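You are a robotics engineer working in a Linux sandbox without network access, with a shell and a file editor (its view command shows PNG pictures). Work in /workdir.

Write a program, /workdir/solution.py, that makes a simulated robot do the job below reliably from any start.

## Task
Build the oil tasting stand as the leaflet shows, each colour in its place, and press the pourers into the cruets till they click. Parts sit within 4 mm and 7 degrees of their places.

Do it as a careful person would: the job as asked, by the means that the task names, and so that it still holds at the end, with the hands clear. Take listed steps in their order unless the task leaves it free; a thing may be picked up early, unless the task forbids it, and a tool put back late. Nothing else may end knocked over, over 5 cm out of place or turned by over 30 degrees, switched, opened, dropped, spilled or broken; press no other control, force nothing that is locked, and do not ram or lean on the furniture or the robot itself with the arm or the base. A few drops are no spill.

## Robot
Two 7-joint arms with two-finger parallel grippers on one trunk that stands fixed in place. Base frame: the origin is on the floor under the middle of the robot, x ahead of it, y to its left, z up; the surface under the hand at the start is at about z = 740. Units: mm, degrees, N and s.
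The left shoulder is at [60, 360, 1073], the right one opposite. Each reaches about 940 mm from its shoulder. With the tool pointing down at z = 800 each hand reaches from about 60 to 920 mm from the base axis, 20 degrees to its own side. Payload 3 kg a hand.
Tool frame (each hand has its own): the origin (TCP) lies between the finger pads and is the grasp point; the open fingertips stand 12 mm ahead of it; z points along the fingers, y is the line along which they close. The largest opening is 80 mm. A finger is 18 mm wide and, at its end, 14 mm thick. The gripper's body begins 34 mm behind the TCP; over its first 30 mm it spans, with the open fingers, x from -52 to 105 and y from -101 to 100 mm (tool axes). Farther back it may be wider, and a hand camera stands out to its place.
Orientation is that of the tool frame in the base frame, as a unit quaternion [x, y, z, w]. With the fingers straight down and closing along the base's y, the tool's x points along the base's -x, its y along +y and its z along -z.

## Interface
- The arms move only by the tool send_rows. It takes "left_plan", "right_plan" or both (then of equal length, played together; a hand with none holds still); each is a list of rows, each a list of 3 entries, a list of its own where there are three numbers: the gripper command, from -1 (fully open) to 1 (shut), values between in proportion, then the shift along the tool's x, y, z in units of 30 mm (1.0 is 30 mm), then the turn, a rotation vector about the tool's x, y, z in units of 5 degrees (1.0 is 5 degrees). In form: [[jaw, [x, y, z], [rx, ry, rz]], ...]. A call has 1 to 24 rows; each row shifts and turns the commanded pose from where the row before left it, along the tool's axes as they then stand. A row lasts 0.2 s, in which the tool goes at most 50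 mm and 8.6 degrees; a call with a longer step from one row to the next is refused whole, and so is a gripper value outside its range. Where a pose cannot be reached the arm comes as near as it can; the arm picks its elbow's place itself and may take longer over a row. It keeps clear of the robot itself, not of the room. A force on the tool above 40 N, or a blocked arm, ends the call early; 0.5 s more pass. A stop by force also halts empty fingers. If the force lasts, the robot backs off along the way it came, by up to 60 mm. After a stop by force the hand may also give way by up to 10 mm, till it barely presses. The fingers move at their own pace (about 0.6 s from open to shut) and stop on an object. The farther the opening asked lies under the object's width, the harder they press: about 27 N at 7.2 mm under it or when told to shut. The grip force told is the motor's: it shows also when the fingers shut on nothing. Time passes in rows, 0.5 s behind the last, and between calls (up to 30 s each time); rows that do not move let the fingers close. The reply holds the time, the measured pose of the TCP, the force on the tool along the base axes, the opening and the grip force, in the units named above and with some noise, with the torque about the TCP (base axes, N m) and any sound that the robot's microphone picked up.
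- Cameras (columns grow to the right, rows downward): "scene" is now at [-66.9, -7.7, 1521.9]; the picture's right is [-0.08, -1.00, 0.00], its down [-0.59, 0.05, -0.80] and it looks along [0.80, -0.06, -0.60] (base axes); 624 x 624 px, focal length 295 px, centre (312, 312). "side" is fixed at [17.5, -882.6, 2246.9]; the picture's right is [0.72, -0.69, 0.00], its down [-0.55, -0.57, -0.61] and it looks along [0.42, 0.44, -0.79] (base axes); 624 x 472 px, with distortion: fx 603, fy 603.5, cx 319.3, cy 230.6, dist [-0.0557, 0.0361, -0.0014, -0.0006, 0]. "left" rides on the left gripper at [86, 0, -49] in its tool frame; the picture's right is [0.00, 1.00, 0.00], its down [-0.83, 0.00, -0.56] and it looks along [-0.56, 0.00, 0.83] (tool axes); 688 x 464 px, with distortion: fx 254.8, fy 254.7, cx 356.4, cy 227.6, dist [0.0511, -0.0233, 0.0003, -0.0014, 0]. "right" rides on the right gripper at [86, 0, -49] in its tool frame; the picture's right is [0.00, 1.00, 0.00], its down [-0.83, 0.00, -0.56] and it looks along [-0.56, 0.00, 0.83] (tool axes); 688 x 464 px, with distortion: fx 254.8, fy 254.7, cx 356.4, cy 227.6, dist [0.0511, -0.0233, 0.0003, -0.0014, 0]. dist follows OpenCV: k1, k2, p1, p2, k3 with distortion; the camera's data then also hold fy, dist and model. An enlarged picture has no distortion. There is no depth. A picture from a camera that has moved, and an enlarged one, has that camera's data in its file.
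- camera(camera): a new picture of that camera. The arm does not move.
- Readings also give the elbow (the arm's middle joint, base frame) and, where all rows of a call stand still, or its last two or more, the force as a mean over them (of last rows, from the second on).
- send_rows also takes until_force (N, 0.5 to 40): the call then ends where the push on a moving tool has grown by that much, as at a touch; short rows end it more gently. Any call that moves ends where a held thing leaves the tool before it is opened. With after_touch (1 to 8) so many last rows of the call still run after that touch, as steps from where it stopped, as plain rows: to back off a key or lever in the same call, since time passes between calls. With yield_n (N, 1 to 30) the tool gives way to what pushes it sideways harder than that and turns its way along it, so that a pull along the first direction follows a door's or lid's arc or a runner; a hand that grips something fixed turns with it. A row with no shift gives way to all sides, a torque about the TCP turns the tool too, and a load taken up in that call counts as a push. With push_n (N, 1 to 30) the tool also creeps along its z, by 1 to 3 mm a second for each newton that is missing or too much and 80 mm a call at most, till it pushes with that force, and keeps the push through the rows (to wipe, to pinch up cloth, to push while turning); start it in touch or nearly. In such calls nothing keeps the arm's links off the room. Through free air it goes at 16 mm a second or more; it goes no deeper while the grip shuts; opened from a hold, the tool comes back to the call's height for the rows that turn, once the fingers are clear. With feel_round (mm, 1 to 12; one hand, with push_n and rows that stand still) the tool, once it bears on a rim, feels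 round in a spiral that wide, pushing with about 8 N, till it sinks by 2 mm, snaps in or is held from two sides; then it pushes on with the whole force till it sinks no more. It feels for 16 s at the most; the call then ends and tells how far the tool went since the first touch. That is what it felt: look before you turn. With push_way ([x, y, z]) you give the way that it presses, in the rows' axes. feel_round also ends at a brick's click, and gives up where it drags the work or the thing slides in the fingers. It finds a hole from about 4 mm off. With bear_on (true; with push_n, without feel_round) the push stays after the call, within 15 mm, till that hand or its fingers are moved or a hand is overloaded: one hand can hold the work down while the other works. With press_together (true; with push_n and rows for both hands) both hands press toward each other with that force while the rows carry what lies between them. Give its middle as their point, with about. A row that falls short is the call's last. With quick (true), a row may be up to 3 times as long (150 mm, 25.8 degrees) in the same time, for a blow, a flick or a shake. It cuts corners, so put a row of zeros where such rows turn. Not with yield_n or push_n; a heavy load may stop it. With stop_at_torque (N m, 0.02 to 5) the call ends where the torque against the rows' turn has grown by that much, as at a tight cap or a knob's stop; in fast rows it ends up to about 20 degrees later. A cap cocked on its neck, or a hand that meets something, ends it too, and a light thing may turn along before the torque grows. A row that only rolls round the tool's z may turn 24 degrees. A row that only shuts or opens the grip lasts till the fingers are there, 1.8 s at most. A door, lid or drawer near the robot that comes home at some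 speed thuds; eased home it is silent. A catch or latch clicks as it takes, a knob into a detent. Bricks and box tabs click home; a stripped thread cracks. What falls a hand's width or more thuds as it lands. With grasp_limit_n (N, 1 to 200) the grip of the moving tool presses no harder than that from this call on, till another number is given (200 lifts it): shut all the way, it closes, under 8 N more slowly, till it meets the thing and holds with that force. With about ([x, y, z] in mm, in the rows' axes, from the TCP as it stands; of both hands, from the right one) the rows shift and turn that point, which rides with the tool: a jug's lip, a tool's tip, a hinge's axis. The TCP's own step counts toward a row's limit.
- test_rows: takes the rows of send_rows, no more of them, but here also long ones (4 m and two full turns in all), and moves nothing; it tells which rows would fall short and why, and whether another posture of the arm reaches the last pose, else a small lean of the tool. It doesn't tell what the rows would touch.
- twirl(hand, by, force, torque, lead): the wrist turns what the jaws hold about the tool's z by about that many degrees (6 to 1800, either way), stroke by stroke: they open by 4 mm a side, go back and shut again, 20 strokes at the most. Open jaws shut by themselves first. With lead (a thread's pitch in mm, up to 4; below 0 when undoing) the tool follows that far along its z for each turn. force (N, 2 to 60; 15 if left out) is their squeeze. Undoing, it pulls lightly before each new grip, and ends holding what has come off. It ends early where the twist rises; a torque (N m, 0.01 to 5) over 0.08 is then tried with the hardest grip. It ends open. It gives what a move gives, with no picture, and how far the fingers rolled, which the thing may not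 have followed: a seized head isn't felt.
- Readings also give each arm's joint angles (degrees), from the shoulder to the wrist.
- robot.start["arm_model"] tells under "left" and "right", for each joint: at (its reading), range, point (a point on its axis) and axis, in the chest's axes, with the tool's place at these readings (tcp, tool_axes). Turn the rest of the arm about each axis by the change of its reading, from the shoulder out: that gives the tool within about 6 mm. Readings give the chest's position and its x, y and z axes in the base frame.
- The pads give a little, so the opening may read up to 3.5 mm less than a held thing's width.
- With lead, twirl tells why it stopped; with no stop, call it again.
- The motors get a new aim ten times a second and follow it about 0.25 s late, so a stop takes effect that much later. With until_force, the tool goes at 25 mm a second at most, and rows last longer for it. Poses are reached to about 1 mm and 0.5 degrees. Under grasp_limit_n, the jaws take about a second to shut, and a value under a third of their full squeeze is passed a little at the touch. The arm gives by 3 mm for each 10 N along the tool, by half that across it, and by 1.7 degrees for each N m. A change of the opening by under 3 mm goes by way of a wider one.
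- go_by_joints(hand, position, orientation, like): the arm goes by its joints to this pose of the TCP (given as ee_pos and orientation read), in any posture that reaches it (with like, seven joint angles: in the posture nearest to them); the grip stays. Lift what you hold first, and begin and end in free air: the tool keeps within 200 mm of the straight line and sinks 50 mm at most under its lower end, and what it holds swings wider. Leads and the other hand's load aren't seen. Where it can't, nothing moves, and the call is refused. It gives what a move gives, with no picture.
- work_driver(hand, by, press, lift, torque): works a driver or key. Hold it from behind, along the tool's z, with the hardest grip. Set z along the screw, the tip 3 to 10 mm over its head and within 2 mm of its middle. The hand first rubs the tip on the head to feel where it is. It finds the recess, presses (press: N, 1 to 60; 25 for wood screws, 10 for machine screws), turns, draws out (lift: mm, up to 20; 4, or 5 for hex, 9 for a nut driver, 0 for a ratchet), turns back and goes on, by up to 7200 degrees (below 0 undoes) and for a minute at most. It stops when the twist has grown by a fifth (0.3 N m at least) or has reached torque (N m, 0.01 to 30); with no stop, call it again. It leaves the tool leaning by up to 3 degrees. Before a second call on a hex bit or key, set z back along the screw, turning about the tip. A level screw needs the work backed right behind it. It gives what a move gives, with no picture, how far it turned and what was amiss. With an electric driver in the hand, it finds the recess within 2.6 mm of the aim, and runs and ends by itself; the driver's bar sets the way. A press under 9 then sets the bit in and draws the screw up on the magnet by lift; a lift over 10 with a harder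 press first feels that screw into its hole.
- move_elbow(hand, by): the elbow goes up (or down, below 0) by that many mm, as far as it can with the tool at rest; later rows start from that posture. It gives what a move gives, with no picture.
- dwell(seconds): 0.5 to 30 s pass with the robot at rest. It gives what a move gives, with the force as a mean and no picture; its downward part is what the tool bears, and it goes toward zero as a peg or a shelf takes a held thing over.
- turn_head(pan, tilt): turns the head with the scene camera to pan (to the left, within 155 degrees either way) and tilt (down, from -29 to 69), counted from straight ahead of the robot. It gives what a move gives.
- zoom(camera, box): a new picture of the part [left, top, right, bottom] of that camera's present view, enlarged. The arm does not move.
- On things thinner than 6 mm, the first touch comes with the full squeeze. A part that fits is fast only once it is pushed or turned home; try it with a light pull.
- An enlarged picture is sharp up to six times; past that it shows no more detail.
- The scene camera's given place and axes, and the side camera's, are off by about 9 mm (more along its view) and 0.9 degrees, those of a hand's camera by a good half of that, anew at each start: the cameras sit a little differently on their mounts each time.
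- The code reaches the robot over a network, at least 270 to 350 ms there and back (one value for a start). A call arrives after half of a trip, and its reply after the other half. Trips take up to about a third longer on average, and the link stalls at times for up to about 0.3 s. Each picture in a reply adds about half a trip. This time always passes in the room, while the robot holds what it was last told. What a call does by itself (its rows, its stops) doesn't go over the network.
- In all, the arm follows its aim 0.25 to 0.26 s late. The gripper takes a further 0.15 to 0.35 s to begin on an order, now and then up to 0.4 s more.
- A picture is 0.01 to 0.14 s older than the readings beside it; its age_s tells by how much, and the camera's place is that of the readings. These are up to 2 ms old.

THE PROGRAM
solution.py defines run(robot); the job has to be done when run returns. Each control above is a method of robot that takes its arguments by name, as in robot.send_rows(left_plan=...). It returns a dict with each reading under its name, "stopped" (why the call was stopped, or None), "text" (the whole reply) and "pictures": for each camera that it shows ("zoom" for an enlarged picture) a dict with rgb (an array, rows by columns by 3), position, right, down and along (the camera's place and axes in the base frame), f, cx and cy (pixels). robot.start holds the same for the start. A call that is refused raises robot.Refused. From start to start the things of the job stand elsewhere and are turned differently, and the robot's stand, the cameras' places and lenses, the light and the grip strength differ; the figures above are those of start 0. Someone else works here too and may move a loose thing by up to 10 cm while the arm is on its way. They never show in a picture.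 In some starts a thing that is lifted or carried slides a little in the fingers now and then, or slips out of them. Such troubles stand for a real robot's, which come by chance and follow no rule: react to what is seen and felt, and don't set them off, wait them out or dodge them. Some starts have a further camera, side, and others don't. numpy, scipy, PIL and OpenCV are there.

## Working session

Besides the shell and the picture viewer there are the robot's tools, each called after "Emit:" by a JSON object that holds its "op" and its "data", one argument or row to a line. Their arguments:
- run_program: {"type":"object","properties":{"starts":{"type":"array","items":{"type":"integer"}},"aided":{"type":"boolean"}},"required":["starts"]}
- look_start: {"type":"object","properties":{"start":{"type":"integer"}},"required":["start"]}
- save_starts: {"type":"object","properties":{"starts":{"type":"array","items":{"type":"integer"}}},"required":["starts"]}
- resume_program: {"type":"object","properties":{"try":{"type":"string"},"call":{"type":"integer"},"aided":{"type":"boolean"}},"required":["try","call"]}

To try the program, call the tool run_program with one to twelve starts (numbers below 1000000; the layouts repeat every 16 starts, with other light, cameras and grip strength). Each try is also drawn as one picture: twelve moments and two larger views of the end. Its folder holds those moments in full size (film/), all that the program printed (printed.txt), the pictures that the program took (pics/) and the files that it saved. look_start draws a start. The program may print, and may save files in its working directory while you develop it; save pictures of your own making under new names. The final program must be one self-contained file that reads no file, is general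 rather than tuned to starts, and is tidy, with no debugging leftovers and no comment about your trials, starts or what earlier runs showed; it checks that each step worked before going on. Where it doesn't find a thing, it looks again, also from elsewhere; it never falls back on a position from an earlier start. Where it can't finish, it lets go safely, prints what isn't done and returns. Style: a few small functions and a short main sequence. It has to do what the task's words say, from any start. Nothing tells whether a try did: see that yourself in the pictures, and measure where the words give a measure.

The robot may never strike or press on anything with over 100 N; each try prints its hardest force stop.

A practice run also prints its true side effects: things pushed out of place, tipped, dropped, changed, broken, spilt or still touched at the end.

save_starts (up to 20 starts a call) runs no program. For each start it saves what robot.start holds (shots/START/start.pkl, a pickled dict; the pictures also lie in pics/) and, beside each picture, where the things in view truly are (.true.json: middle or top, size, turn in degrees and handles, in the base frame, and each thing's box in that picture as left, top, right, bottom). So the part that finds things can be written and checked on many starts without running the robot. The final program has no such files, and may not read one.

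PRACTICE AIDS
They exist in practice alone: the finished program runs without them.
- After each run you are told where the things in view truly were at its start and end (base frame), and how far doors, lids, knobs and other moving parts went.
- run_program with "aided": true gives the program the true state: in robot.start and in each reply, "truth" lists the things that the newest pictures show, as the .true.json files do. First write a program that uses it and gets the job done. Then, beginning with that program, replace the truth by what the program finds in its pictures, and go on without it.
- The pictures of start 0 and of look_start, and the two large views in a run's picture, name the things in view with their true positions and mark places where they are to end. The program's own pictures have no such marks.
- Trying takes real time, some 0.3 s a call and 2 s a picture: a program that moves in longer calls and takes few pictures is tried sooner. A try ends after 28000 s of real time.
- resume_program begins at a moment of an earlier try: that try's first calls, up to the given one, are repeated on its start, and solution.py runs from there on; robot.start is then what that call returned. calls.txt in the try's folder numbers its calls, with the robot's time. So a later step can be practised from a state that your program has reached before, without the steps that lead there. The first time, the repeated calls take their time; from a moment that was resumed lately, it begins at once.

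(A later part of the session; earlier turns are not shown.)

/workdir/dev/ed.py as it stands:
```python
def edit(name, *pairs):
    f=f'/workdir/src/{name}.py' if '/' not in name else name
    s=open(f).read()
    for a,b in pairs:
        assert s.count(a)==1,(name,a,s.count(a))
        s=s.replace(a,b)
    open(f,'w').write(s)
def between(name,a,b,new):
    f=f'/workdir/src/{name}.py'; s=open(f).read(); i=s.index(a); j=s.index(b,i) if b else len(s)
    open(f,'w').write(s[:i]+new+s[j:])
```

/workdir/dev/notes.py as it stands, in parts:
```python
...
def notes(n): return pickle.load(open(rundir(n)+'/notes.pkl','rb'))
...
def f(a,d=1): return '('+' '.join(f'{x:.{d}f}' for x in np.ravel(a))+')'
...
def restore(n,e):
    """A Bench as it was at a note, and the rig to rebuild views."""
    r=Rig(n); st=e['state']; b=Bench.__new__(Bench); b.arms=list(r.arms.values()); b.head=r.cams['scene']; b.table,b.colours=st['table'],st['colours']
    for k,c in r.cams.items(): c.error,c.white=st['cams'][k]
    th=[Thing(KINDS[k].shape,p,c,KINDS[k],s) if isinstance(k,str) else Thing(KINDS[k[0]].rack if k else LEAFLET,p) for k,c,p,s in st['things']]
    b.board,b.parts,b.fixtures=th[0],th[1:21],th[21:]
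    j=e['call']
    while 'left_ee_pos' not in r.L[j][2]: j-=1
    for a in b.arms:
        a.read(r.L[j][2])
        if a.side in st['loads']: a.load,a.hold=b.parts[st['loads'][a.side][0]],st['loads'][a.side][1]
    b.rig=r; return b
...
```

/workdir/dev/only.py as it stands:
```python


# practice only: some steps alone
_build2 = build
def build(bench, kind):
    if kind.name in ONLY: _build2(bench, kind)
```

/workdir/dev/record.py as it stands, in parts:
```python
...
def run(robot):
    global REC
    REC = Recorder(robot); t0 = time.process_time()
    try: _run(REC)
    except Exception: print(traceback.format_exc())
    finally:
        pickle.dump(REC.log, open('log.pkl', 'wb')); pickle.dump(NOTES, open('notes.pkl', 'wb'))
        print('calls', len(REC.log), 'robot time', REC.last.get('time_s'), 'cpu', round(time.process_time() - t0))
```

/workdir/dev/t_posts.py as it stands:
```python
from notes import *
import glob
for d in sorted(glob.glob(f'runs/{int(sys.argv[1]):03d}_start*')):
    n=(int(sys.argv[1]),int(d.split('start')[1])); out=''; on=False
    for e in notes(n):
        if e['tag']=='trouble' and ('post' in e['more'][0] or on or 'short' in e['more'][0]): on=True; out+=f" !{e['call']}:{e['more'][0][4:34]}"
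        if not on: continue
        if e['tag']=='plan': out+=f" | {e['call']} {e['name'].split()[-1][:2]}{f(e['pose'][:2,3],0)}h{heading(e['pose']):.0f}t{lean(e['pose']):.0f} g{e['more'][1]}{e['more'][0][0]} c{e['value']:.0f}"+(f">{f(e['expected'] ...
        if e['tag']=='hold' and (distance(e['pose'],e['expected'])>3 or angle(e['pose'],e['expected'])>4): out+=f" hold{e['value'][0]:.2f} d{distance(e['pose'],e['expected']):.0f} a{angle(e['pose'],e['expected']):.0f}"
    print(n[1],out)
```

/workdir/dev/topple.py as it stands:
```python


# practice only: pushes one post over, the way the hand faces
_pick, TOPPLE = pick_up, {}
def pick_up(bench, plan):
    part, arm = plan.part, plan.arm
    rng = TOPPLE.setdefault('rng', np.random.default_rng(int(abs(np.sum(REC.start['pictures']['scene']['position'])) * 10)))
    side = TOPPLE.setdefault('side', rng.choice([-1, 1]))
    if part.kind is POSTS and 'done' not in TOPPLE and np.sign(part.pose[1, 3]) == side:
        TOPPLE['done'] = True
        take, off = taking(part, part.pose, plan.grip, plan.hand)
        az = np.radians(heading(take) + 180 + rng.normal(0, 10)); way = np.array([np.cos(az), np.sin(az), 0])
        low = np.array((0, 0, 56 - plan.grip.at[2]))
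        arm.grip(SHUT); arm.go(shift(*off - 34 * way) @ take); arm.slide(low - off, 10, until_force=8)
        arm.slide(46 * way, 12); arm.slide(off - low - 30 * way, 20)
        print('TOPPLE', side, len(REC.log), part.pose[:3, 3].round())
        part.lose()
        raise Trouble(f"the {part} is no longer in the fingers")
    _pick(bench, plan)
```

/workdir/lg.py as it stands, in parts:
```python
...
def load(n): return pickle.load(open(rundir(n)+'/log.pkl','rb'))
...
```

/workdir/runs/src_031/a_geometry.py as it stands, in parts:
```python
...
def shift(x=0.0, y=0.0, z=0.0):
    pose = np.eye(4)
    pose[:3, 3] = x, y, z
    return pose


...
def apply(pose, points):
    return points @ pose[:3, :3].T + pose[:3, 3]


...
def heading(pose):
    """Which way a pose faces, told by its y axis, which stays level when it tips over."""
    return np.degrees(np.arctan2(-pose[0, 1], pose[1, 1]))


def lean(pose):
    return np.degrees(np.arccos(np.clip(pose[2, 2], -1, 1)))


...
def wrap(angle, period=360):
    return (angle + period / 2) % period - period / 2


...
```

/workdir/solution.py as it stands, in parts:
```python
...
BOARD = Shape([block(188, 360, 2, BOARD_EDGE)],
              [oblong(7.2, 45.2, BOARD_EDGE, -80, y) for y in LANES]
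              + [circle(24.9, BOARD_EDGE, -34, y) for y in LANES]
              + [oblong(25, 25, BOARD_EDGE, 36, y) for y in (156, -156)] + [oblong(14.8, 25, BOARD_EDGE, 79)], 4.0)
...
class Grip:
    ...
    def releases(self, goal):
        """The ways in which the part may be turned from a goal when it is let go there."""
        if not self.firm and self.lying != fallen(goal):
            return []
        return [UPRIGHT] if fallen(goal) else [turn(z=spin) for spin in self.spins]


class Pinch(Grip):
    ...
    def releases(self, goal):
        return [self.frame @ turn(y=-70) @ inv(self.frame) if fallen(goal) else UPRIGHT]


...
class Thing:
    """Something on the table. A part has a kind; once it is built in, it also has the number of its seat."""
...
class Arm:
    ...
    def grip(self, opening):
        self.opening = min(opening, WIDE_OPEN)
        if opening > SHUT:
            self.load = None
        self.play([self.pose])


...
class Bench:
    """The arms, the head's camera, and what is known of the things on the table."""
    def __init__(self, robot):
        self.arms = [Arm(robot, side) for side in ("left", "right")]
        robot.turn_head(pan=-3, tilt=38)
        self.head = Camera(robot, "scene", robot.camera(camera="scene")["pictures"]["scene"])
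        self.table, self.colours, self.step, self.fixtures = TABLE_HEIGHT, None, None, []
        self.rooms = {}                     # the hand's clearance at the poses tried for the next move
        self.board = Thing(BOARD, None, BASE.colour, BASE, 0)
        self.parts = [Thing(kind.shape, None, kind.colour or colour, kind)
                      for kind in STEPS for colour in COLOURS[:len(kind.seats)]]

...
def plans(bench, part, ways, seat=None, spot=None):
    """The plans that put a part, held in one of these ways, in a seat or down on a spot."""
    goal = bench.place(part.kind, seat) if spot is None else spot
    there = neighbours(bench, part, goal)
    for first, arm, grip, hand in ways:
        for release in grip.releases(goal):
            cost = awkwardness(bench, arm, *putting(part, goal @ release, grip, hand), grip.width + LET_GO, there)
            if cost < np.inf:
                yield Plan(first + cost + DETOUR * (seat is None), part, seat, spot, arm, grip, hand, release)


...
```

```bash
cd /workdir; cat src/b1_view.py
```

```text
# ---------------------------------------------------------------- seeing

HUES = {"yellow": (38, 64, 0.25), "green": (85, 175, 0.13), "red": (-25, 11, 0.3), "blue": (205, 245, 0.2),
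        "oak": (22, 37, 0.3), "walnut": (9, 26, 0.18)}      # least hue, most hue, least saturation
FAINT_EDGE = 0.015
TILE_PRINT = np.array([(3, y, z) for y in range(-16, 17) for z in range(23, 31)], float)
TABLE = np.array([(x, y) for x in range(480, 1040, 3) for y in range(-640, 640, 3)], float)


def sample(image, pixels):
    flat = pixels.reshape(-1, 2).astype(np.float32)
    padded = np.resize(flat, (len(flat) // 1024 + 1, 1024, 2))
    values = cv2.remap(image, padded, None, cv2.INTER_LINEAR)
    return values.reshape(-1, *image.shape[2:])[:len(flat)].reshape(*pixels.shape[:-1], *image.shape[2:])


class View:
    """A picture, and the geometry that goes with it."""

    def __init__(self, picture, camera):
        self.camera, self.given = camera, camera_pose(picture)
        self.f, self.centre = picture["f"], np.array([picture["cx"], picture["cy"]]) - 0.5
        self.size = np.array(picture["rgb"].shape[1::-1])
        rgb = cv2.GaussianBlur(picture["rgb"].astype(np.float32), (0, 0), 1.0)
        if camera.white is None:
            grey = rgb[rgb.min(2) > 0.65 * rgb.max(2)]
            camera.white = np.median(grey[grey.sum(1) > np.median(grey.sum(1))], axis=0)
        self.rgb = rgb / camera.white
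        light = 8 * (cv2.blur(self.rgb.mean(2), (7, 7))[..., None] + 0.2)
        dx, dy = cv2.Sobel(self.rgb, -1, 1, 0) / light, cv2.Sobel(self.rgb, -1, 0, 1) / light
        self.slopes = np.dstack([(dx * dx).mean(2), (dy * dy).mean(2), (dx * dy).mean(2)])
        xx, yy, xy = cv2.split(self.slopes)
        self.grain = {0: np.dstack([xx - yy, 2 * xy]) / (xx + yy + FAINT_EDGE ** 2)[..., None]}
        self.hand, self.covers = camera.arm.hand() if camera.arm else [], {}

    @property
    def eye(self):
        return self.given @ self.camera.error

    def project(self, points, eye=None):
        seen = apply(inv(self.eye if eye is None else eye), points)
        return seen[..., :2] / np.maximum(seen[..., 2:], 1) * self.f + self.centre

    def scale(self, point):
        """Pixels to the mm at a point."""
        return self.f / max(apply(inv(self.eye), point)[2], 40)

    def shows(self, points, others):
        """Which points lie in the picture, and not behind the hand or the other things."""
        pixels = self.project(points)
        shown = ((pixels > 3) & (pixels < self.size - 4)).all(1)
        for other in [*self.hand, *others]:
            key = other.shape, other.pose.tobytes()
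            if key not in self.covers:
                covered = self.project(apply(other.pose, other.shape.corners))
                self.covers[key] = covered.min(0) - 8, covered.max(0) + 8, inv(other.pose)
            low, high, back = self.covers[key]
            near = shown & ((pixels > low) & (pixels < high)).all(1)
            if near.any():
                shown[near] = ~other.shape.hides(apply(back, self.eye[:3, 3]), apply(back, points[near]), 1.0)
        return shown

    def outline(self, shape, pose, others):
        """The shape's points that should show as edges, their pixels, and the directions across them."""
        points, along = shape.outline(apply(inv(pose), self.eye[:3, 3]))
        pixels = self.project(apply(pose, points))
        steps = self.project(apply(pose, points + along * 0.1)) - pixels
        depths = apply(inv(self.eye) @ pose, points)[:, 2]
        lengths = np.linalg.norm(steps, axis=1) * depths * self.shows(apply(pose, points), others)
        even = np.diff(np.floor(np.cumsum(lengths) / max(lengths.max(initial=0), 1e-9)), prepend=0) > 0
        return points[even], pixels[even], unit(steps[even])[:, ::-1] * (1, -1)

    def match(self, shape, pose, others, reach):
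        """The outline's points, the directions across it, the edges met that way, and how plain they are."""
        points, pixels, across = self.outline(shape, pose, others)
        span = max(reach * self.scale(pose[:3, 3]), 1.5)
        steps = np.arange(-np.ceil(span) - 1, np.ceil(span) + 1.1, 0.5)
        xx, yy, xy = sample(self.slopes, pixels[:, None] + across[:, None] * steps[:, None]).transpose(2, 0, 1)
        a, b = across.T[:, :, None]
        strength = np.sqrt(np.maximum((a * a - b * b) * (xx - yy) + 4 * a * b * xy, 0))
        before, at, after = strength[:, :-2], strength[:, 1:-1], strength[:, 2:]
        worth = (at >= before) * (at > after) * at / (at + FAINT_EDGE) * np.exp(-0.5 * (steps[1:-1] / span) ** 2)
        best = np.arange(len(points)), worth.argmax(1)
        between_steps = (before - after)[best] / np.minimum((before - 2 * at + after)[best], -1e-9) / 4
        offset = steps[1:-1][best[1]] + np.clip(between_steps, -0.5, 0.5)
        plain = (worth[best] > 0) * at[best] ** 2 / (at[best] ** 2 + FAINT_EDGE ** 2)
        return points, across, pixels + across * offset[:, None], plain

    def misfit(self, match, pose, eye=None):
        """How far each matched point lies from its edge, in shares of what is to be expected."""
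        points, across, edges, _ = match
        expected = max(0.25 * self.scale(pose[:3, 3]), 0.4)
        return ((self.project(apply(pose, points), eye) - edges) * across).sum(1) / expected

    def support(self, shape, pose, others=()):
        """The share of the outline that the picture bears out."""
        match = self.match(shape, pose, others, 1.0)
        return (match[3] * np.exp(-(self.misfit(match, pose) / 3) ** 2)).sum() / (len(match[3]) + 10)

    def mask(self, colour):
        hue, saturation, value = cv2.split(cv2.cvtColor(self.rgb, cv2.COLOR_RGB2HSV))
        if colour == "slate":
            return np.maximum((saturation < 0.4) & (value < 0.45), self.mask("oak"))
        if colour == "steel":
            glinting = cv2.blur(np.linalg.norm(self.grain[0], axis=2), (7, 7)) > 0.3
            return ((saturation < 0.25) & glinting).astype(np.float32)
        low, high, least = HUES[colour]
        return (((hue - low) % 360 < high - low) & (saturation > least)).astype(np.float32)

    def likeness(self, shape, poses, others, blur):
        """For poses close to the first one: how well the outline lies on edges that run its way."""
        points, _, across = self.outline(shape, poses[0], others)
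        every = slice(None, None, len(points) // 150 + 1)
        sigma = np.ceil(2 * blur * self.scale(poses[0, :3, 3])) / 2
        if sigma not in self.grain:
            self.grain[sigma] = cv2.GaussianBlur(self.grain[0], (0, 0), sigma)
        a, b = across[every].T
        met = sample(self.grain[sigma], self.project(placed(poses, points[every])))
        return (met * np.c_[a * a - b * b, 2 * a * b]).sum((1, 2)) / (len(a) + 10)


def placed(poses, points):
    return points @ poses[:, :3, :3].transpose(0, 2, 1) + poses[:, None, :3, 3]


def soften(misfit, weight):
    return np.sign(misfit) * np.sqrt(weight * np.log1p(misfit ** 2))


def best(scored):
    return max(scored, key=lambda one: one[0], default=(0.0, None))


def settle(view, shape, pose, play, others=(), pivot=None):
    """Fits a pose to the edges. The play tells how far it may be off along and about the pivot's axes."""
    pivot, play = pose if pivot is None else pivot, np.array(play, float)
    rest, level = inv(pivot) @ pose, shape.lowest(pose)

    def moved(shares):
        new = pivot @ nudge(shares * play) @ rest
        return new if play[2] else shape.resting(new, level)

    count = min(int(6 * np.prod(1 + play / (1, 1, 1, 2, 2, 2))), 3000)
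    tries = np.r_[np.zeros((1, 6)), np.random.default_rng(0).uniform(-1, 1, (count, 6))]
    scores = view.likeness(shape, np.array([moved(t) for t in tries]), others, 0.7)
    shares = tries[(scores * (1 - 0.15 * (tries[:, play > 0] ** 2).mean(1))).argmax()]
    for reach in (2.0, 1.2, 0.8, 0.8):
        match = view.match(shape, moved(shares), others, reach)
        shares = least_squares(lambda s: np.r_[soften(view.misfit(match, moved(s)), match[3]), 2 * s],
                               shares, max_nfev=12).x
    return moved(shares)


def likeliest(view, shape, cases, others=(), pivot=None):
    """Settles each case, a pose with its play and the doubt in it. Returns the best support, and that fit."""
    fits = [(settle(view, shape, pose, play, others, pivot), doubt) for pose, play, doubt in cases]
    return best((view.support(shape, fit, others) - doubt, fit) for fit, doubt in fits)


def racked(kind, pose):
    return [Thing(kind.rack, pose)] if kind.rack and not fallen(pose) else []


def around(pose, radius):
    return TABLE[np.linalg.norm(TABLE - pose[:2, 3], axis=1) < radius]


def showing(views, shape, pose, others):
    """The views that show a shape, weighted by how well; in all the weights come to nearly 1."""
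    shares = {view: view.shows(apply(pose, shape.core), others).mean() for view in views}
    worths = {view: share * min(view.scale(pose[:3, 3]), 2 if view.hand else 0.7)
              for view, share in shares.items() if share > 0.2}
    return {view: worth / (sum(worths.values()) + 0.05) for view, worth in worths.items()}


def colour_masks(views, colour, others):
    """Where each view shows a colour that the other things do not account for."""
    masks = {view: view.mask(colour) for view in views}
    for view, twin in itertools.product(views, others):
        for box in twin.shape.boxes if twin.colour == colour else []:
            corners = apply(twin.pose, corners_of(box[None]))
            cv2.fillConvexPoly(masks[view], cv2.convexHull(view.project(corners).astype(np.int32)), 0)
    return masks


def guesses(masks, kind, stances, area, others):
    """The few poses, of all stances at all spots of the area, that would best explain the pictures."""
    shape, scored = kind.shape, {}
    blobs = {view: cv2.dilate(mask, np.ones((7, 7))) for view, mask in masks.items()}

    @functools.cache
    def coloured_spots(z):
        spots = np.c_[area, np.full(len(area), z)]
        spots = spots[sum(sample(blob, view.project(spots)) for view, blob in blobs.items()) > 0]
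        for other in others:
            spots = spots[box_distances(other.shape.boxes, apply(inv(other.pose), spots)) > 0]
        return spots[:, :2]

    for stance in stances:
        middle = apply(stance, shape.middle)
        spots = coloured_spots(round(middle[2] / 3) * 3)
        poses = np.tile(stance, (len(spots), 1, 1))
        poses[:, :2, 3] += spots - middle[:2]
        covers = {view: sample(mask, view.project(placed(poses, shape.core))).mean(1) for view, mask in masks.items()}
        most = np.max(list(covers.values()), axis=0)
        order = np.argsort(-most)[:(most > 0.3).sum()]
        patches = (spots[order] // 40) @ (100, 1)
        for patch in list(dict.fromkeys(patches))[:max(500 // len(stances), 3)]:
            near = order[patches == patch]
            beside, scores = [*others, *racked(kind, poses[near[0]])], np.zeros(len(near))
            for view, weight in showing(masks, shape, poses[near[0]], beside).items():
                scores += weight * view.likeness(shape, poses[near], beside, 1.3) * covers[view][near] ** 0.5
            scored[scores.max()] = poses[near[scores.argmax()]]
    return [scored[score] for score in sorted(scored, reverse=True)[:6]]


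def fitted(view, kind, pose, others, play):
    """The pose of a part that stands or lies near the given one, fitted to a view. Only a close view tells a height."""
    if not fallen(pose):
        spin = kind.yaws.step * play / 6 if kind.yaws else 0
        return settle(view, kind.shape, pose, (play, play, 0, 0, 0, spin), others)
    swing = min(1000 / np.ptp(kind.shape.corners, axis=0).max(), 10)
    rock = swing if kind.yaws else 0
    pivot = shift(*apply(pose, kind.shape.middle)) @ turn(z=heading(pose))
    cases = [(pose, (play, play, 0, 0, 0, swing), 0), (pose, (play, play, 0, rock, swing, swing), 0.1)]
    pose = likeliest(view, kind.shape, cases, others, pivot)[1]
    cases = [(pose, (2, 2, 0, 0, 0, 2), 0), (pose, (play, play, 5, rock / 2, swing / 2, swing / 2), 0.08)]
    return likeliest(view, kind.shape, cases[:1 + (distance(view.eye, pose) < 220)], others, pivot)[1]


def judge(masks, kind, pose, others, play=3.0):
    """How plainly the pictures show a part near a pose, by its edges and its colour, and where exactly."""
    beside, fits = [*others, *racked(kind, pose)], [(0.0, pose)]
    for view, weight in showing(masks, kind.shape, pose, beside).items():
        fit = fitted(view, kind, pose, beside, play)
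        core = apply(fit, kind.shape.core)
        filled = sample(masks[view], view.project(core))[view.shows(core, beside)]
        coloured = min(2.5 * filled.sum() / (len(filled) + 1), 1)
        fits.append((weight * view.support(kind.shape, fit, beside) * coloured, fit))
    return sum(quality for quality, _ in fits), best(fits)[1]


def find(masks, kind, stances, area, others=()):
    """How plainly the pictures show a part in one of the stances, somewhere in the area, and its pose."""
    return best(judge(masks, kind, pose, others) for pose in guesses(masks, kind, stances, area, others))


def by_its_print(views, pose, others):
    """A dropped tile's pose with its top at the edge that the print is near. Both faces bear the print."""
    middle, inks = shift(*TILE.middle), np.zeros(4)
    quarters = [middle @ turn(x=by) @ inv(middle) for by in (0, 90, 180, 270)]
    for view, weight in showing(views, TILE, pose, others).items():
        fit = fitted(view, TILES, pose, others, 3)
        facing = unit(apply(inv(fit @ middle), view.eye[:3, 3]))[0]
        for index, quarter in enumerate(quarters):
            points = apply(fit @ quarter, TILE_PRINT * (np.sign(facing), 1, 1))
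            slopes = np.sqrt(sample(view.slopes, view.project(points))[view.shows(points, others), :2].sum(1))
            inks[index] += weight * max(abs(facing) - 0.2, 0) * slopes.sum() / (len(slopes) + 20)
    LOG('ink', None, inks * 1000, None, None)
    pose = TILE.resting(pose @ quarters[(inks * (1.2, 1, 1, 1)).argmax()], TILE.lowest(pose))
    return pose @ turn(z=180) if abs(pose[2, 0]) < 0.5 and pose[0, 0] < 0 else pose


def squared(pose):
    """A fallen post's pose, turned about its axis till its y is nearly level."""
    return min((pose @ turn(z=by) for by in (0, 90, 180, 270)), key=lambda one: one[2, 0])


def sight_board(view, levels, yaws, area):
    """The board's pose as a view has it whose camera may sit well off its given place, and the support for it."""
    stances = [shift(z=level) @ turn(z=yaw) for level in levels for yaw in yaws]
    poses = guesses({view: view.mask(BASE.colour)}, BASE, stances, area, ())
    return likeliest(view, BOARD, [(pose, (4, 4, 6, 0.7, 0.7, 0.7), 0) for pose in poses])


def calibrate(sightings):
    """From views of the board, each with its rough pose: its true pose, and how the cameras sit on their mounts."""
    cameras = list({view.camera: None for view, _ in sightings})
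    matches = [(view, view.match(BOARD, seen, (), 0.8)) for view, seen in sightings]
    spreads = np.array([(5, 5, 5, 0.5, 0.5, 0.5) if camera.arm else (9, 9, 12, 0.9, 0.9, 0.9) for camera in cameras])

    def unpack(values):
        board = shift(*sightings[-1][1][:3, 3] + values[:3]) @ turn(z=heading(sightings[-1][1]) + values[3])
        return board, dict(zip(cameras, map(nudge, values[4:].reshape(-1, 6) * spreads)))

    def misfits(values):
        board, errors = unpack(values)
        return np.concatenate([view.misfit(match, board, view.given @ errors[view.camera]) * match[3]
                               for view, match in matches] + [values[4:]])

    rough = least_squares(misfits, np.zeros(4 + spreads.size), loss="soft_l1").x
    board, errors = unpack(least_squares(misfits, rough, loss="cauchy").x)
    for camera in cameras:
        camera.error = errors[camera]
    return board


def read_leaflet(view, table):
    """The colours from left to right in the leaflet's plan, and the leaflet's pose; None if the plan is not seen."""
    discs, dark = [], (view.rgb.max(2) < 0.75).astype(np.float32)
    for colour in COLOURS:
        _, _, boxes, middles = cv2.connectedComponentsWithStats(view.mask(colour).astype(np.uint8))
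        discs.append([])
        for (*_, width, height, area), middle in zip(boxes[1:], middles[1:]):
            ray = view.eye[:3, :3] @ np.r_[(middle - view.centre) / view.f, 1]
            place = view.eye[:3, 3] + ray * (table + DISC_HEIGHT - view.eye[2, 3]) / ray[2]
            size = DISC_SIZE * view.scale(place)
            rim = sample(dark, middle + circle(0.75 * size, 0)[:, :2]).mean()
            if 0.7 < width / size < 1.35 and area > 0.65 * width * height > 0.3 * size ** 2 and rim > 0.7:
                discs[-1].append((colour, place))
    for row in itertools.product(*discs):
        colours, places = zip(*sorted(row, key=lambda disc: -disc[1][1]))
        across = (places[0] - places[3]) / 3
        if abs(np.linalg.norm(across) - DISC_PITCH) < 2 and np.abs(np.diff(places, axis=0) + across).max() < 3:
            middle = np.mean(places, axis=0)
            return colours, shift(*middle[:2], table) @ turn(z=np.degrees(np.arctan2(-across[0], across[1])))
    return None
```

View /workdir/v/leaf.png

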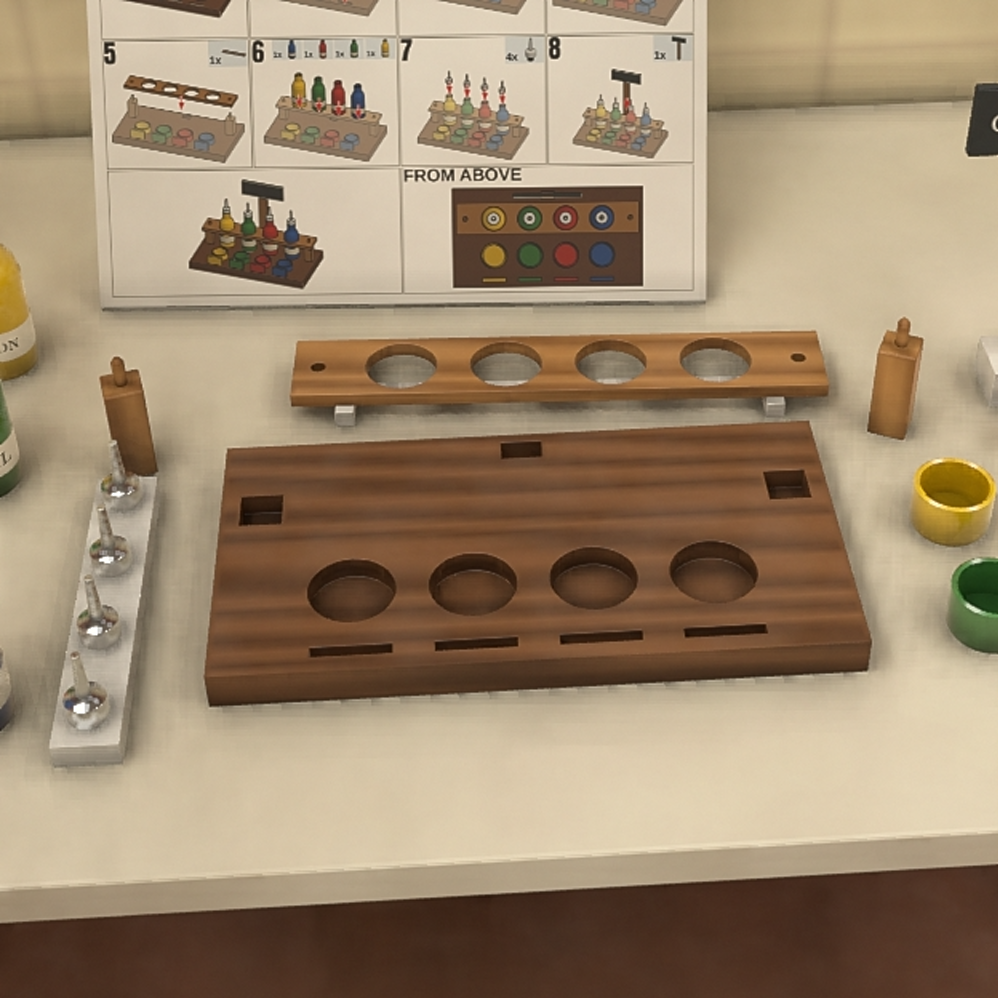

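```bash
cd /workdir; cat src/*.py > solution.py; printf '\nONLY=("dish","post")\n' >> solution.py; cat dev/topple.py dev/only.py dev/record.py >> solution.py; python3 -m py_compile solution.py
```

```text
(no output)
```

Emit:
{"op": "run_program", "data": {
  "starts": [820,823,824,826],
  "aided": true
}}

```text
start 820: the program ran to its end; ended at 530 s after 234 calls; force stops 0; side effects: none; picture: runs/032_start820/film.png
truly, at the start (base frame, mm): oak post middle [900.0, 145.0, 782.0], turned -70.0 degrees; oak post middle [820.0, -312.0, 782.0], turned -100.0 degrees; cruet rail middle [869.0, -70.0, 757.0], turned -92.0 degrees; lemon oil cruet middle [901.0, 247.0, 797.0], turned -76.0 degrees; dipping dish middle [725.0, -281.0, 755.0], turned -53.0 degrees; lemon tile middle [740.0, -465.0, 765.0], turned -90.0 degrees; basil oil cruet middle [831.0, 283.0, 797.0], turned -75.0 degrees; dipping dish middle [557.0, -252.0, 755.0], turned -91.0 degrees; basil tile middle [640.0, -465.0, 765.0], turned -90.0 degrees; chilli oil cruet middle [749.0, 284.0, 797.0], turned -101.0 degrees; dipping dish middle [707.0, -380.0, 755.0], turned -79.0 degrees; chilli tile middle [790.0, -465.0, 765.0], turned -90.0 degrees; garlic oil cruet middle [758.0, 385.0, 797.0], turned -97.0 degrees; dipping dish middle [579.0, -370.0, 755.0], turned -100.0 degrees; garlic tile middle [690.0, -465.0, 765.0], turned -90.0 degrees; tasting sign middle [865.0, -385.0, 855.0], turned -90.0 degrees
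truly, at the end (base frame, mm): oak post middle [755.0, 107.0, 792.0], turned -90.0 degrees; oak post middle [759.0, -205.0, 792.0], turned -89.0 degrees; cruet rail middle [869.0, -70.0, 757.0], turned -92.0 degrees; lemon oil cruet middle [901.0, 247.0, 797.0], turned -76.0 degrees; dipping dish middle [686.0, 53.0, 765.0], turned 28.0 degrees; lemon tile middle [740.0, -465.0, 765.0], turned -90.0 degrees; basil oil cruet middle [831.0, 283.0, 797.0], turned -75.0 degrees; dipping dish middle [687.0, -16.0, 765.0], turned -45.0 degrees; basil tile middle [640.0, -465.0, 765.0], turned -90.0 degrees; chilli oil cruet middle [749.0, 284.0, 797.0], turned -101.0 degrees; dipping dish middle [688.0, -84.0, 765.0], turned -4.0 degrees; chilli tile middle [790.0, -465.0, 765.0], turned -90.0 degrees; garlic oil cruet middle [758.0, 385.0, 797.0], turned -97.0 degrees; dipping dish middle [687.0, -152.0, 765.0], turned -70.0 degrees; garlic tile middle [690.0, -465.0, 765.0], turned -90.0 degrees; tasting sign middle [865.0, -385.0, 855.0], turned -90.0 degrees
Trouble: the yellow dish is no longer in the fingers.
TOPPLE -1 146 [ 821. -312.  739.]
Trouble: the oak post is no longer in the fingers.
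Trouble: the right arm was stopped: stopped in row 3 (right hand): the arm was blocked (forearm on something outside); the commanded pose is now the measured one.
Not done: yellow tile, green tile, red tile, blue tile, oak rail, yellow cruet, green cruet, red cruet, blue cruet, steel pourer, steel pourer, steel pourer, steel pourer, slate sign.
calls 235 robot time 529.7 cpu 148

start 823: the program ran to its end; ended at 541 s after 243 calls; force stops 0; side effects: none; picture: runs/032_start823/film.png
truly, at the start (base frame, mm): oak post middle [829.0, 180.0, 782.0], turned -66.0 degrees; oak post middle [826.0, -346.0, 782.0], turned -126.0 degrees; cruet rail middle [884.0, -73.0, 757.0], turned -90.0 degrees; lemon oil cruet middle [830.0, 262.0, 797.0], turned -78.0 degrees; dipping dish middle [723.0, -306.0, 755.0], turned -90.0 degrees; lemon tile middle [740.0, -465.0, 765.0], turned -90.0 degrees; basil oil cruet middle [725.0, 276.0, 797.0], turned -128.0 degrees; dipping dish middle [642.0, -279.0, 755.0], turned -83.0 degrees; basil tile middle [640.0, -465.0, 765.0], turned -90.0 degrees; chilli oil cruet middle [916.0, 376.0, 797.0], turned -92.0 degrees; dipping dish middle [737.0, -386.0, 755.0], turned -111.0 degrees; chilli tile middle [790.0, -465.0, 765.0], turned -90.0 degrees; garlic oil cruet middle [844.0, 360.0, 797.0], turned -69.0 degrees; dipping dish middle [566.0, -369.0, 755.0], turned -92.0 degrees; garlic tile middle [690.0, -465.0, 765.0], turned -90.0 degrees; tasting sign middle [865.0, -385.0, 855.0], turned -90.0 degrees
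truly, at the end (base frame, mm): oak post middle [754.0, -206.0, 792.0], turned -90.0 degrees; oak post middle [755.0, 106.0, 792.0], turned -90.0 degrees; cruet rail middle [884.0, -73.0, 757.0], turned -90.0 degrees; lemon oil cruet middle [830.0, 262.0, 797.0], turned -78.0 degrees; dipping dish middle [685.0, 52.0, 765.0], turned -45.0 degrees; lemon tile middle [740.0, -465.0, 765.0], turned -90.0 degrees; basil oil cruet middle [725.0, 276.0, 797.0], turned -128.0 degrees; dipping dish middle [685.0, -16.0, 765.0], turned 8.0 degrees; basil tile middle [640.0, -465.0, 765.0], turned -90.0 degrees; chilli oil cruet middle [916.0, 376.0, 797.0], turned -92.0 degrees; dipping dish middle [685.0, -85.0, 765.0], turned -20.0 degrees; chilli tile middle [790.0, -465.0, 765.0], turned -90.0 degrees; garlic oil cruet middle [844.0, 360.0, 797.0], turned -69.0 degrees; dipping dish middle [685.0, -152.0, 765.0], turned -62.0 degrees; garlic tile middle [690.0, -465.0, 765.0], turned -90.0 degrees; tasting sign middle [865.0, -385.0, 855.0], turned -90.0 degrees
TOPPLE 1 127 [829. 180. 739.]
Trouble: the oak post is no longer in the fingers.
Not done: yellow tile, green tile, red tile, blue tile, oak rail, yellow cruet, green cruet, red cruet, blue cruet, steel pourer, steel pourer, steel pourer, steel pourer, slate sign.
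calls 244 robot time 541.2 cpu 141

start 824: the program ran to its end; ended at 455 s after 226 calls; force stops 0; side effects: none; picture: runs/032_start824/film.png
truly, at the start (base frame, mm): oak post middle [849.0, 195.0, 782.0], turned -80.0 degrees; oak post middle [903.0, -286.0, 782.0], turned -60.0 degrees; cruet rail middle [886.0, -42.0, 757.0], turned -91.0 degrees; lemon oil cruet middle [902.0, 272.0, 797.0], turned -93.0 degrees; dipping dish middle [764.0, -297.0, 755.0], turned -91.0 degrees; lemon tile middle [740.0, -465.0, 765.0], turned -90.0 degrees; basil oil cruet middle [694.0, 298.0, 797.0], turned -114.0 degrees; dipping dish middle [648.0, -284.0, 755.0], turned -116.0 degrees; basil tile middle [640.0, -465.0, 765.0], turned -90.0 degrees; chilli oil cruet middle [803.0, 255.0, 797.0], turned -60.0 degrees; dipping dish middle [777.0, -394.0, 755.0], turned -97.0 degrees; chilli tile middle [790.0, -465.0, 765.0], turned -90.0 degrees; garlic oil cruet middle [807.0, 398.0, 797.0], turned -69.0 degrees; dipping dish middle [578.0, -413.0, 755.0], turned -102.0 degrees; garlic tile middle [690.0, -465.0, 765.0], turned -90.0 degrees; tasting sign middle [865.0, -385.0, 855.0], turned -90.0 degrees
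truly, at the end (base frame, mm): oak post middle [755.0, 105.0, 792.0], turned -90.0 degrees; oak post middle [755.0, -207.0, 792.0], turned 0.0 degrees; cruet rail middle [886.0, -42.0, 757.0], turned -91.0 degrees; lemon oil cruet middle [902.0, 272.0, 797.0], turned -93.0 degrees; dipping dish middle [684.0, 52.0, 765.0], turned -52.0 degrees; lemon tile middle [740.0, -465.0, 765.0], turned -90.0 degrees; basil oil cruet middle [694.0, 298.0, 797.0], turned -114.0 degrees; dipping dish middle [684.0, -16.0, 765.0], turned -41.0 degrees; basil tile middle [640.0, -465.0, 765.0], turned -90.0 degrees; chilli oil cruet middle [803.0, 255.0, 797.0], turned -60.0 degrees; dipping dish middle [685.0, -85.0, 765.0], turned 8.0 degrees; chilli tile middle [790.0, -465.0, 765.0], turned -90.0 degrees; garlic oil cruet middle [807.0, 398.0, 797.0], turned -69.0 degrees; dipping dish middle [685.0, -151.0, 765.0], turned -72.0 degrees; garlic tile middle [690.0, -465.0, 765.0], turned -90.0 degrees; tasting sign middle [865.0, -385.0, 855.0], turned -90.0 degrees
TOPPLE -1 176 [ 903. -287.  740.]
Trouble: the oak post is no longer in the fingers.
Not done: yellow tile, green tile, red tile, blue tile, oak rail, yellow cruet, green cruet, red cruet, blue cruet, steel pourer, steel pourer, steel pourer, steel pourer, slate sign.
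calls 227 robot time 454.4 cpu 113

start 826: the program ran to its end; ended at 859 s after 380 calls; force stops 0; side effects: none; picture: runs/032_start826/film.png
truly, at the start (base frame, mm): oak post middle [844.0, 186.0, 782.0], turned -75.0 degrees; oak post middle [825.0, -269.0, 782.0], turned -88.0 degrees; cruet rail middle [875.0, -50.0, 757.0], turned -90.0 degrees; lemon oil cruet middle [920.0, 263.0, 797.0], turned -91.0 degrees; dipping dish middle [739.0, -302.0, 755.0], turned -78.0 degrees; lemon tile middle [740.0, -465.0, 765.0], turned -90.0 degrees; basil oil cruet middle [753.0, 243.0, 797.0], turned -103.0 degrees; dipping dish middle [581.0, -196.0, 755.0], turned -80.0 degrees; basil tile middle [640.0, -465.0, 765.0], turned -90.0 degrees; chilli oil cruet middle [901.0, 336.0, 797.0], turned -118.0 degrees; dipping dish middle [617.0, -290.0, 755.0], turned -83.0 degrees; chilli tile middle [790.0, -465.0, 765.0], turned -90.0 degrees; garlic oil cruet middle [635.0, 399.0, 797.0], turned -99.0 degrees; dipping dish middle [610.0, -375.0, 755.0], turned -98.0 degrees; garlic tile middle [690.0, -465.0, 765.0], turned -90.0 degrees; tasting sign middle [865.0, -385.0, 855.0], turned -90.0 degrees
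truly, at the end (base frame, mm): oak post middle [755.0, 106.0, 792.0], turned -90.0 degrees; oak post middle [754.0, -206.0, 792.0], turned 180.0 degrees; cruet rail middle [875.0, -50.0, 757.0], turned -90.0 degrees; lemon oil cruet middle [920.0, 263.0, 797.0], turned -91.0 degrees; dipping dish middle [685.0, 52.0, 765.0], turned -32.0 degrees; lemon tile middle [740.0, -465.0, 765.0], turned -90.0 degrees; basil oil cruet middle [753.0, 243.0, 797.0], turned -103.0 degrees; dipping dish middle [685.0, -16.0, 765.0], turned -33.0 degrees; basil tile middle [640.0, -465.0, 765.0], turned -90.0 degrees; chilli oil cruet middle [901.0, 336.0, 797.0], turned -118.0 degrees; dipping dish middle [686.0, -84.0, 765.0], turned -38.0 degrees; chilli tile middle [790.0, -465.0, 765.0], turned -90.0 degrees; garlic oil cruet middle [635.0, 399.0, 797.0], turned -99.0 degrees; dipping dish middle [685.0, -152.0, 765.0], turned -83.0 degrees; garlic tile middle [690.0, -465.0, 765.0], turned -90.0 degrees; tasting sign middle [865.0, -385.0, 855.0], turned -90.0 degrees
TOPPLE -1 143 [ 826. -269.  740.]
Trouble: the oak post is no longer in the fingers.
Trouble: the right arm falls short.
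Trouble: the right arm falls short.
Trouble: the right arm falls short.
Trouble: the oak post is no longer in the fingers.
Not done: yellow tile, green tile, red tile, blue tile, oak rail, yellow cruet, green cruet, red cruet, blue cruet, steel pourer, steel pourer, steel pourer, steel pourer, slate sign.
calls 381 robot time 858.5 cpu 211
```

```bash
cd /workdir; cp runs/final_031.py solution.py; export OMP_NUM_THREADS=1 OPENBLAS_NUM_THREADS=1; python3 dev/t_posts.py 32
```

```text
820  !147:oak post is no longer in the f | 159 po(902 145)h18t0 g0l c4 | 186 po(858 -316)h-10t0 g32r c9>(850 -281)t0 !202:right arm was stopped: stopped | 216 po(853 -278)h-20t0 g0r c0
823  !128:oak post is no longer in the f | 141 po(825 179)h24t90 g16l c14>(570 -3)t90 | 163 po(570 -3)h90t90 g2l c11>(570 -3)t0 | 169 po(572 -1)h101t90 g2l c11>(570 -1)t0 hold0.65 d5 a1 | 188 po(570 -1)h-0t0 g0r c1 | 205 po(827 -346)h-34t0 g1r c15>(815 -381)t0 | 223 po(815 -381)h-20t0 g0r c5
824  !177:oak post is no longer in the f | 189 po(939 -302)h-42t0 g33r c13>(885 -302)t0 | 205 po(885 -302)h-20t0 g0r c2 | 209 po(884 -302)h-40t0 g0r c2
826  !144:oak post is no longer in the f | 159 po(828 -268)h2t90 g4r c12>(606 -282)t90 | 180 po(606 -282)h-150t90 g2r c6 !202:right arm falls short | 216 po(609 -282)h-150t91 g2r c6 !240:right arm falls short | 254 po(607 -282)h-150t91 g2r c6 !276:right arm falls short | 290 po(606 -283)h-150t91 g2r c6 !303:oak post is no longer in the f | 316 po(663 -302)h-150t90 g2r c13>(605 -302)t0 | 322 po(663 -304)h-150t92 g2r c13>(675 -304)t0 | 342 po(675 -304)h-20t0 g0r c0 | 359 po(845 186)h13t0 g0l c1
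```

```bash
cd /workdir; export OMP_NUM_THREADS=1 OPENBLAS_NUM_THREADS=1; cat > dev/t_block.py <<'E'
from notes import *
def show(n,side,a,b):
    L=load(n); print('==',n)
    for i in range(a,b+1):
        name,kw,r,_=L[i]
        if name=='zoom':
            print(i,'zoom',[f(t['centre'],0) for t in r.get('truth',[]) if 'dish' in t['name'] and t['centre'][1]<-100]); continue
        if name not in('send_rows','go_by_joints') or (name=='send_rows' and side+'_plan' not in kw): continue
        p=shift(*r[side+'_ee_pos']); p[:3,:3]=Rotation.from_quat(r[side+'_orientation']).as_matrix()
        print(i,len(kw.get(side+'_plan',[])),f(p[:3,3],0),f"az{wrap(heading(p)+180):.0f} p{180-lean(p):.0f}",f(r[side+'_joint angles'],0),'elbow',f(r[side+'_elbow'],0),'F',f(r[side+'_force'],0),'wrist',f(apply(p,np.array([0,0,-207.])),0),(r['stopped'] or '')[:70])
show((32,820),'right',185,208)
E
python3 dev/t_block.py; python3 dev/notes.py "tell((32,820),186,216,('plan','trouble','down','hold','lowered'))"
```

```text
== (32, 820)
185 zoom ['(684 -152 765)']
188 14 (798 -305 828) az-10 p60 (44 68 -47 106 0 -32 -129) elbow (323 -184 1145) F (-0 -0 -1) wrist (621 -273 932) 
189 zoom ['(684 -152 765)']
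190 zoom ['(684 -152 765)']
191 3 (806 -306 826) az-10 p60 (43 68 -47 104 -0 -31 -128) elbow (331 -184 1135) F (0 0 0) wrist (630 -274 930) 
192 14 (861 -316 796) az-10 p60 (35 77 -46 86 -0 -25 -127) elbow (357 -224 1086) F (1 -1 -1) wrist (684 -283 898) 
193 1 (861 -316 796) az-10 p60 (35 77 -46 86 -0 -25 -127) elbow (357 -224 1086) F (0 -0 -0) wrist (684 -283 898) 
194 8 (801 -305 830) az-10 p60 (44 68 -47 106 1 -32 -130) elbow (328 -185 1140) F (0 -0 0) wrist (624 -272 933) 
195 12 (853 -281 816) az-20 p60 (47 78 -53 90 9 -13 -121) elbow (325 -171 1090) F (0 -1 -1) wrist (685 -220 921) 
196 zoom ['(684 -152 765)']
197 3 (851 -281 809) az-20 p60 (48 79 -53 90 9 -13 -121) elbow (326 -168 1087) F (-0 0 -1) wrist (683 -219 913) stopped in row 3 (right hand): the arm was blocked (forearm on somethi
198 6 (855 -279 812) az-20 p61 (48 80 -54 89 10 -13 -120) elbow (324 -170 1082) F (0 0 0) wrist (685 -218 914) stopped in row 4 (right hand): the arm was blocked (forearm on somethi
199 1 (854 -279 813) az-20 p61 (48 80 -54 89 10 -13 -120) elbow (326 -168 1080) F (-0 1 -1) wrist (684 -218 914) 
200 6 (796 -259 844) az-20 p61 (58 72 -56 106 10 -17 -120) elbow (283 -128 1127) F (1 0 1) wrist (627 -197 946) 
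201 1 (796 -259 844) az-20 p61 (58 72 -56 106 10 -17 -120) elbow (283 -128 1127) F (0 -0 -1) wrist (627 -197 946) 
202 6 (740 -239 879) az-20 p61 (69 66 -59 120 10 -19 -120) elbow (232 -100 1166) F (-0 -0 -0) wrist (571 -178 981) 
203 zoom ['(687 -152 765)']
204 14 (720 -427 1104) az-0 p10 (10 14 -18 98 7 58 -190) elbow (215 -357 1360) F (1 0 -1) wrist (685 -428 1307) 
205 3 (720 -430 1103) az-0 p10 (10 14 -18 98 6 58 -190) elbow (218 -357 1361) F (0 0 -0) wrist (685 -429 1307) 
206 zoom ['(687 -152 765)']
207 zoom ['(687 -152 765)']
208 zoom ['(687 -152 765)']
186 plan oak post (8.54) d(8.2 -35.0 0.0) r(0.0 0.0 -10.4) right 32 [ -0. -60.  -0.] 20
192 down oak post  d(1.7 -0.0 1.3) r(-0.2 -0.4 0.0) 
196 hold oak post (0.66) d(-0.4 0.5 0.1) r(0.1 0.2 0.3) vsT(0.9 0.7 -1.5) tilt1 
202 trouble None  the right arm was stopped: stopped in row 3 (right hand): the arm was blocked (forearm on something outside); the commanded pose is now the measured one
216 plan oak post (0.49)(853 -278 739) right 0 [ -0. -25.  -0.] 0
```

```bash
cd /workdir; cat > /tmp/e1.py <<'E'
from ed import *
edit('e_bench',('''        self.board = Thing(BOARD''','''        self.balked = set()                 # part, arm and seat, where an arm fell short with a part that had fallen
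        self.board = Thing(BOARD'''))
edit('f_job',('''    for first, arm, grip, hand in ways:
        for release in grip.releases(goal):
''','''    for first, arm, grip, hand in ways:
        if grip.lying and (part, arm, seat) in bench.balked:
            continue
        for release in grip.releases(goal):
'''),('''    except Exception:
        if plan.arm.load:
''','''    except Exception as error:
        if isinstance(error, FellShort) and plan.grip.lying and plan.seat is not None:
            bench.balked.add((plan.part, plan.arm, plan.seat))
        if plan.arm.load:
'''))
edit('/workdir/dev/notes.py',("b=Bench.__new__(Bench);","b=Bench.__new__(Bench); b.balked=set();"))
E
cd dev; PYTHONPATH=. python3 /tmp/e1.py; cd ..; mkdir -p runs/src_033; cp src/*.py runs/src_033/
cat src/*.py > solution.py; printf '\nDROP_SEED=11; DROP_SHARE=dict(tile=0.4,dish=0.5,cruet=0.4,pourer=0.4)\n' >> solution.py; cat dev/drop.py dev/topple.py dev/record.py >> solution.py; python3 -m py_compile solution.py
```

```text
(no output)
```

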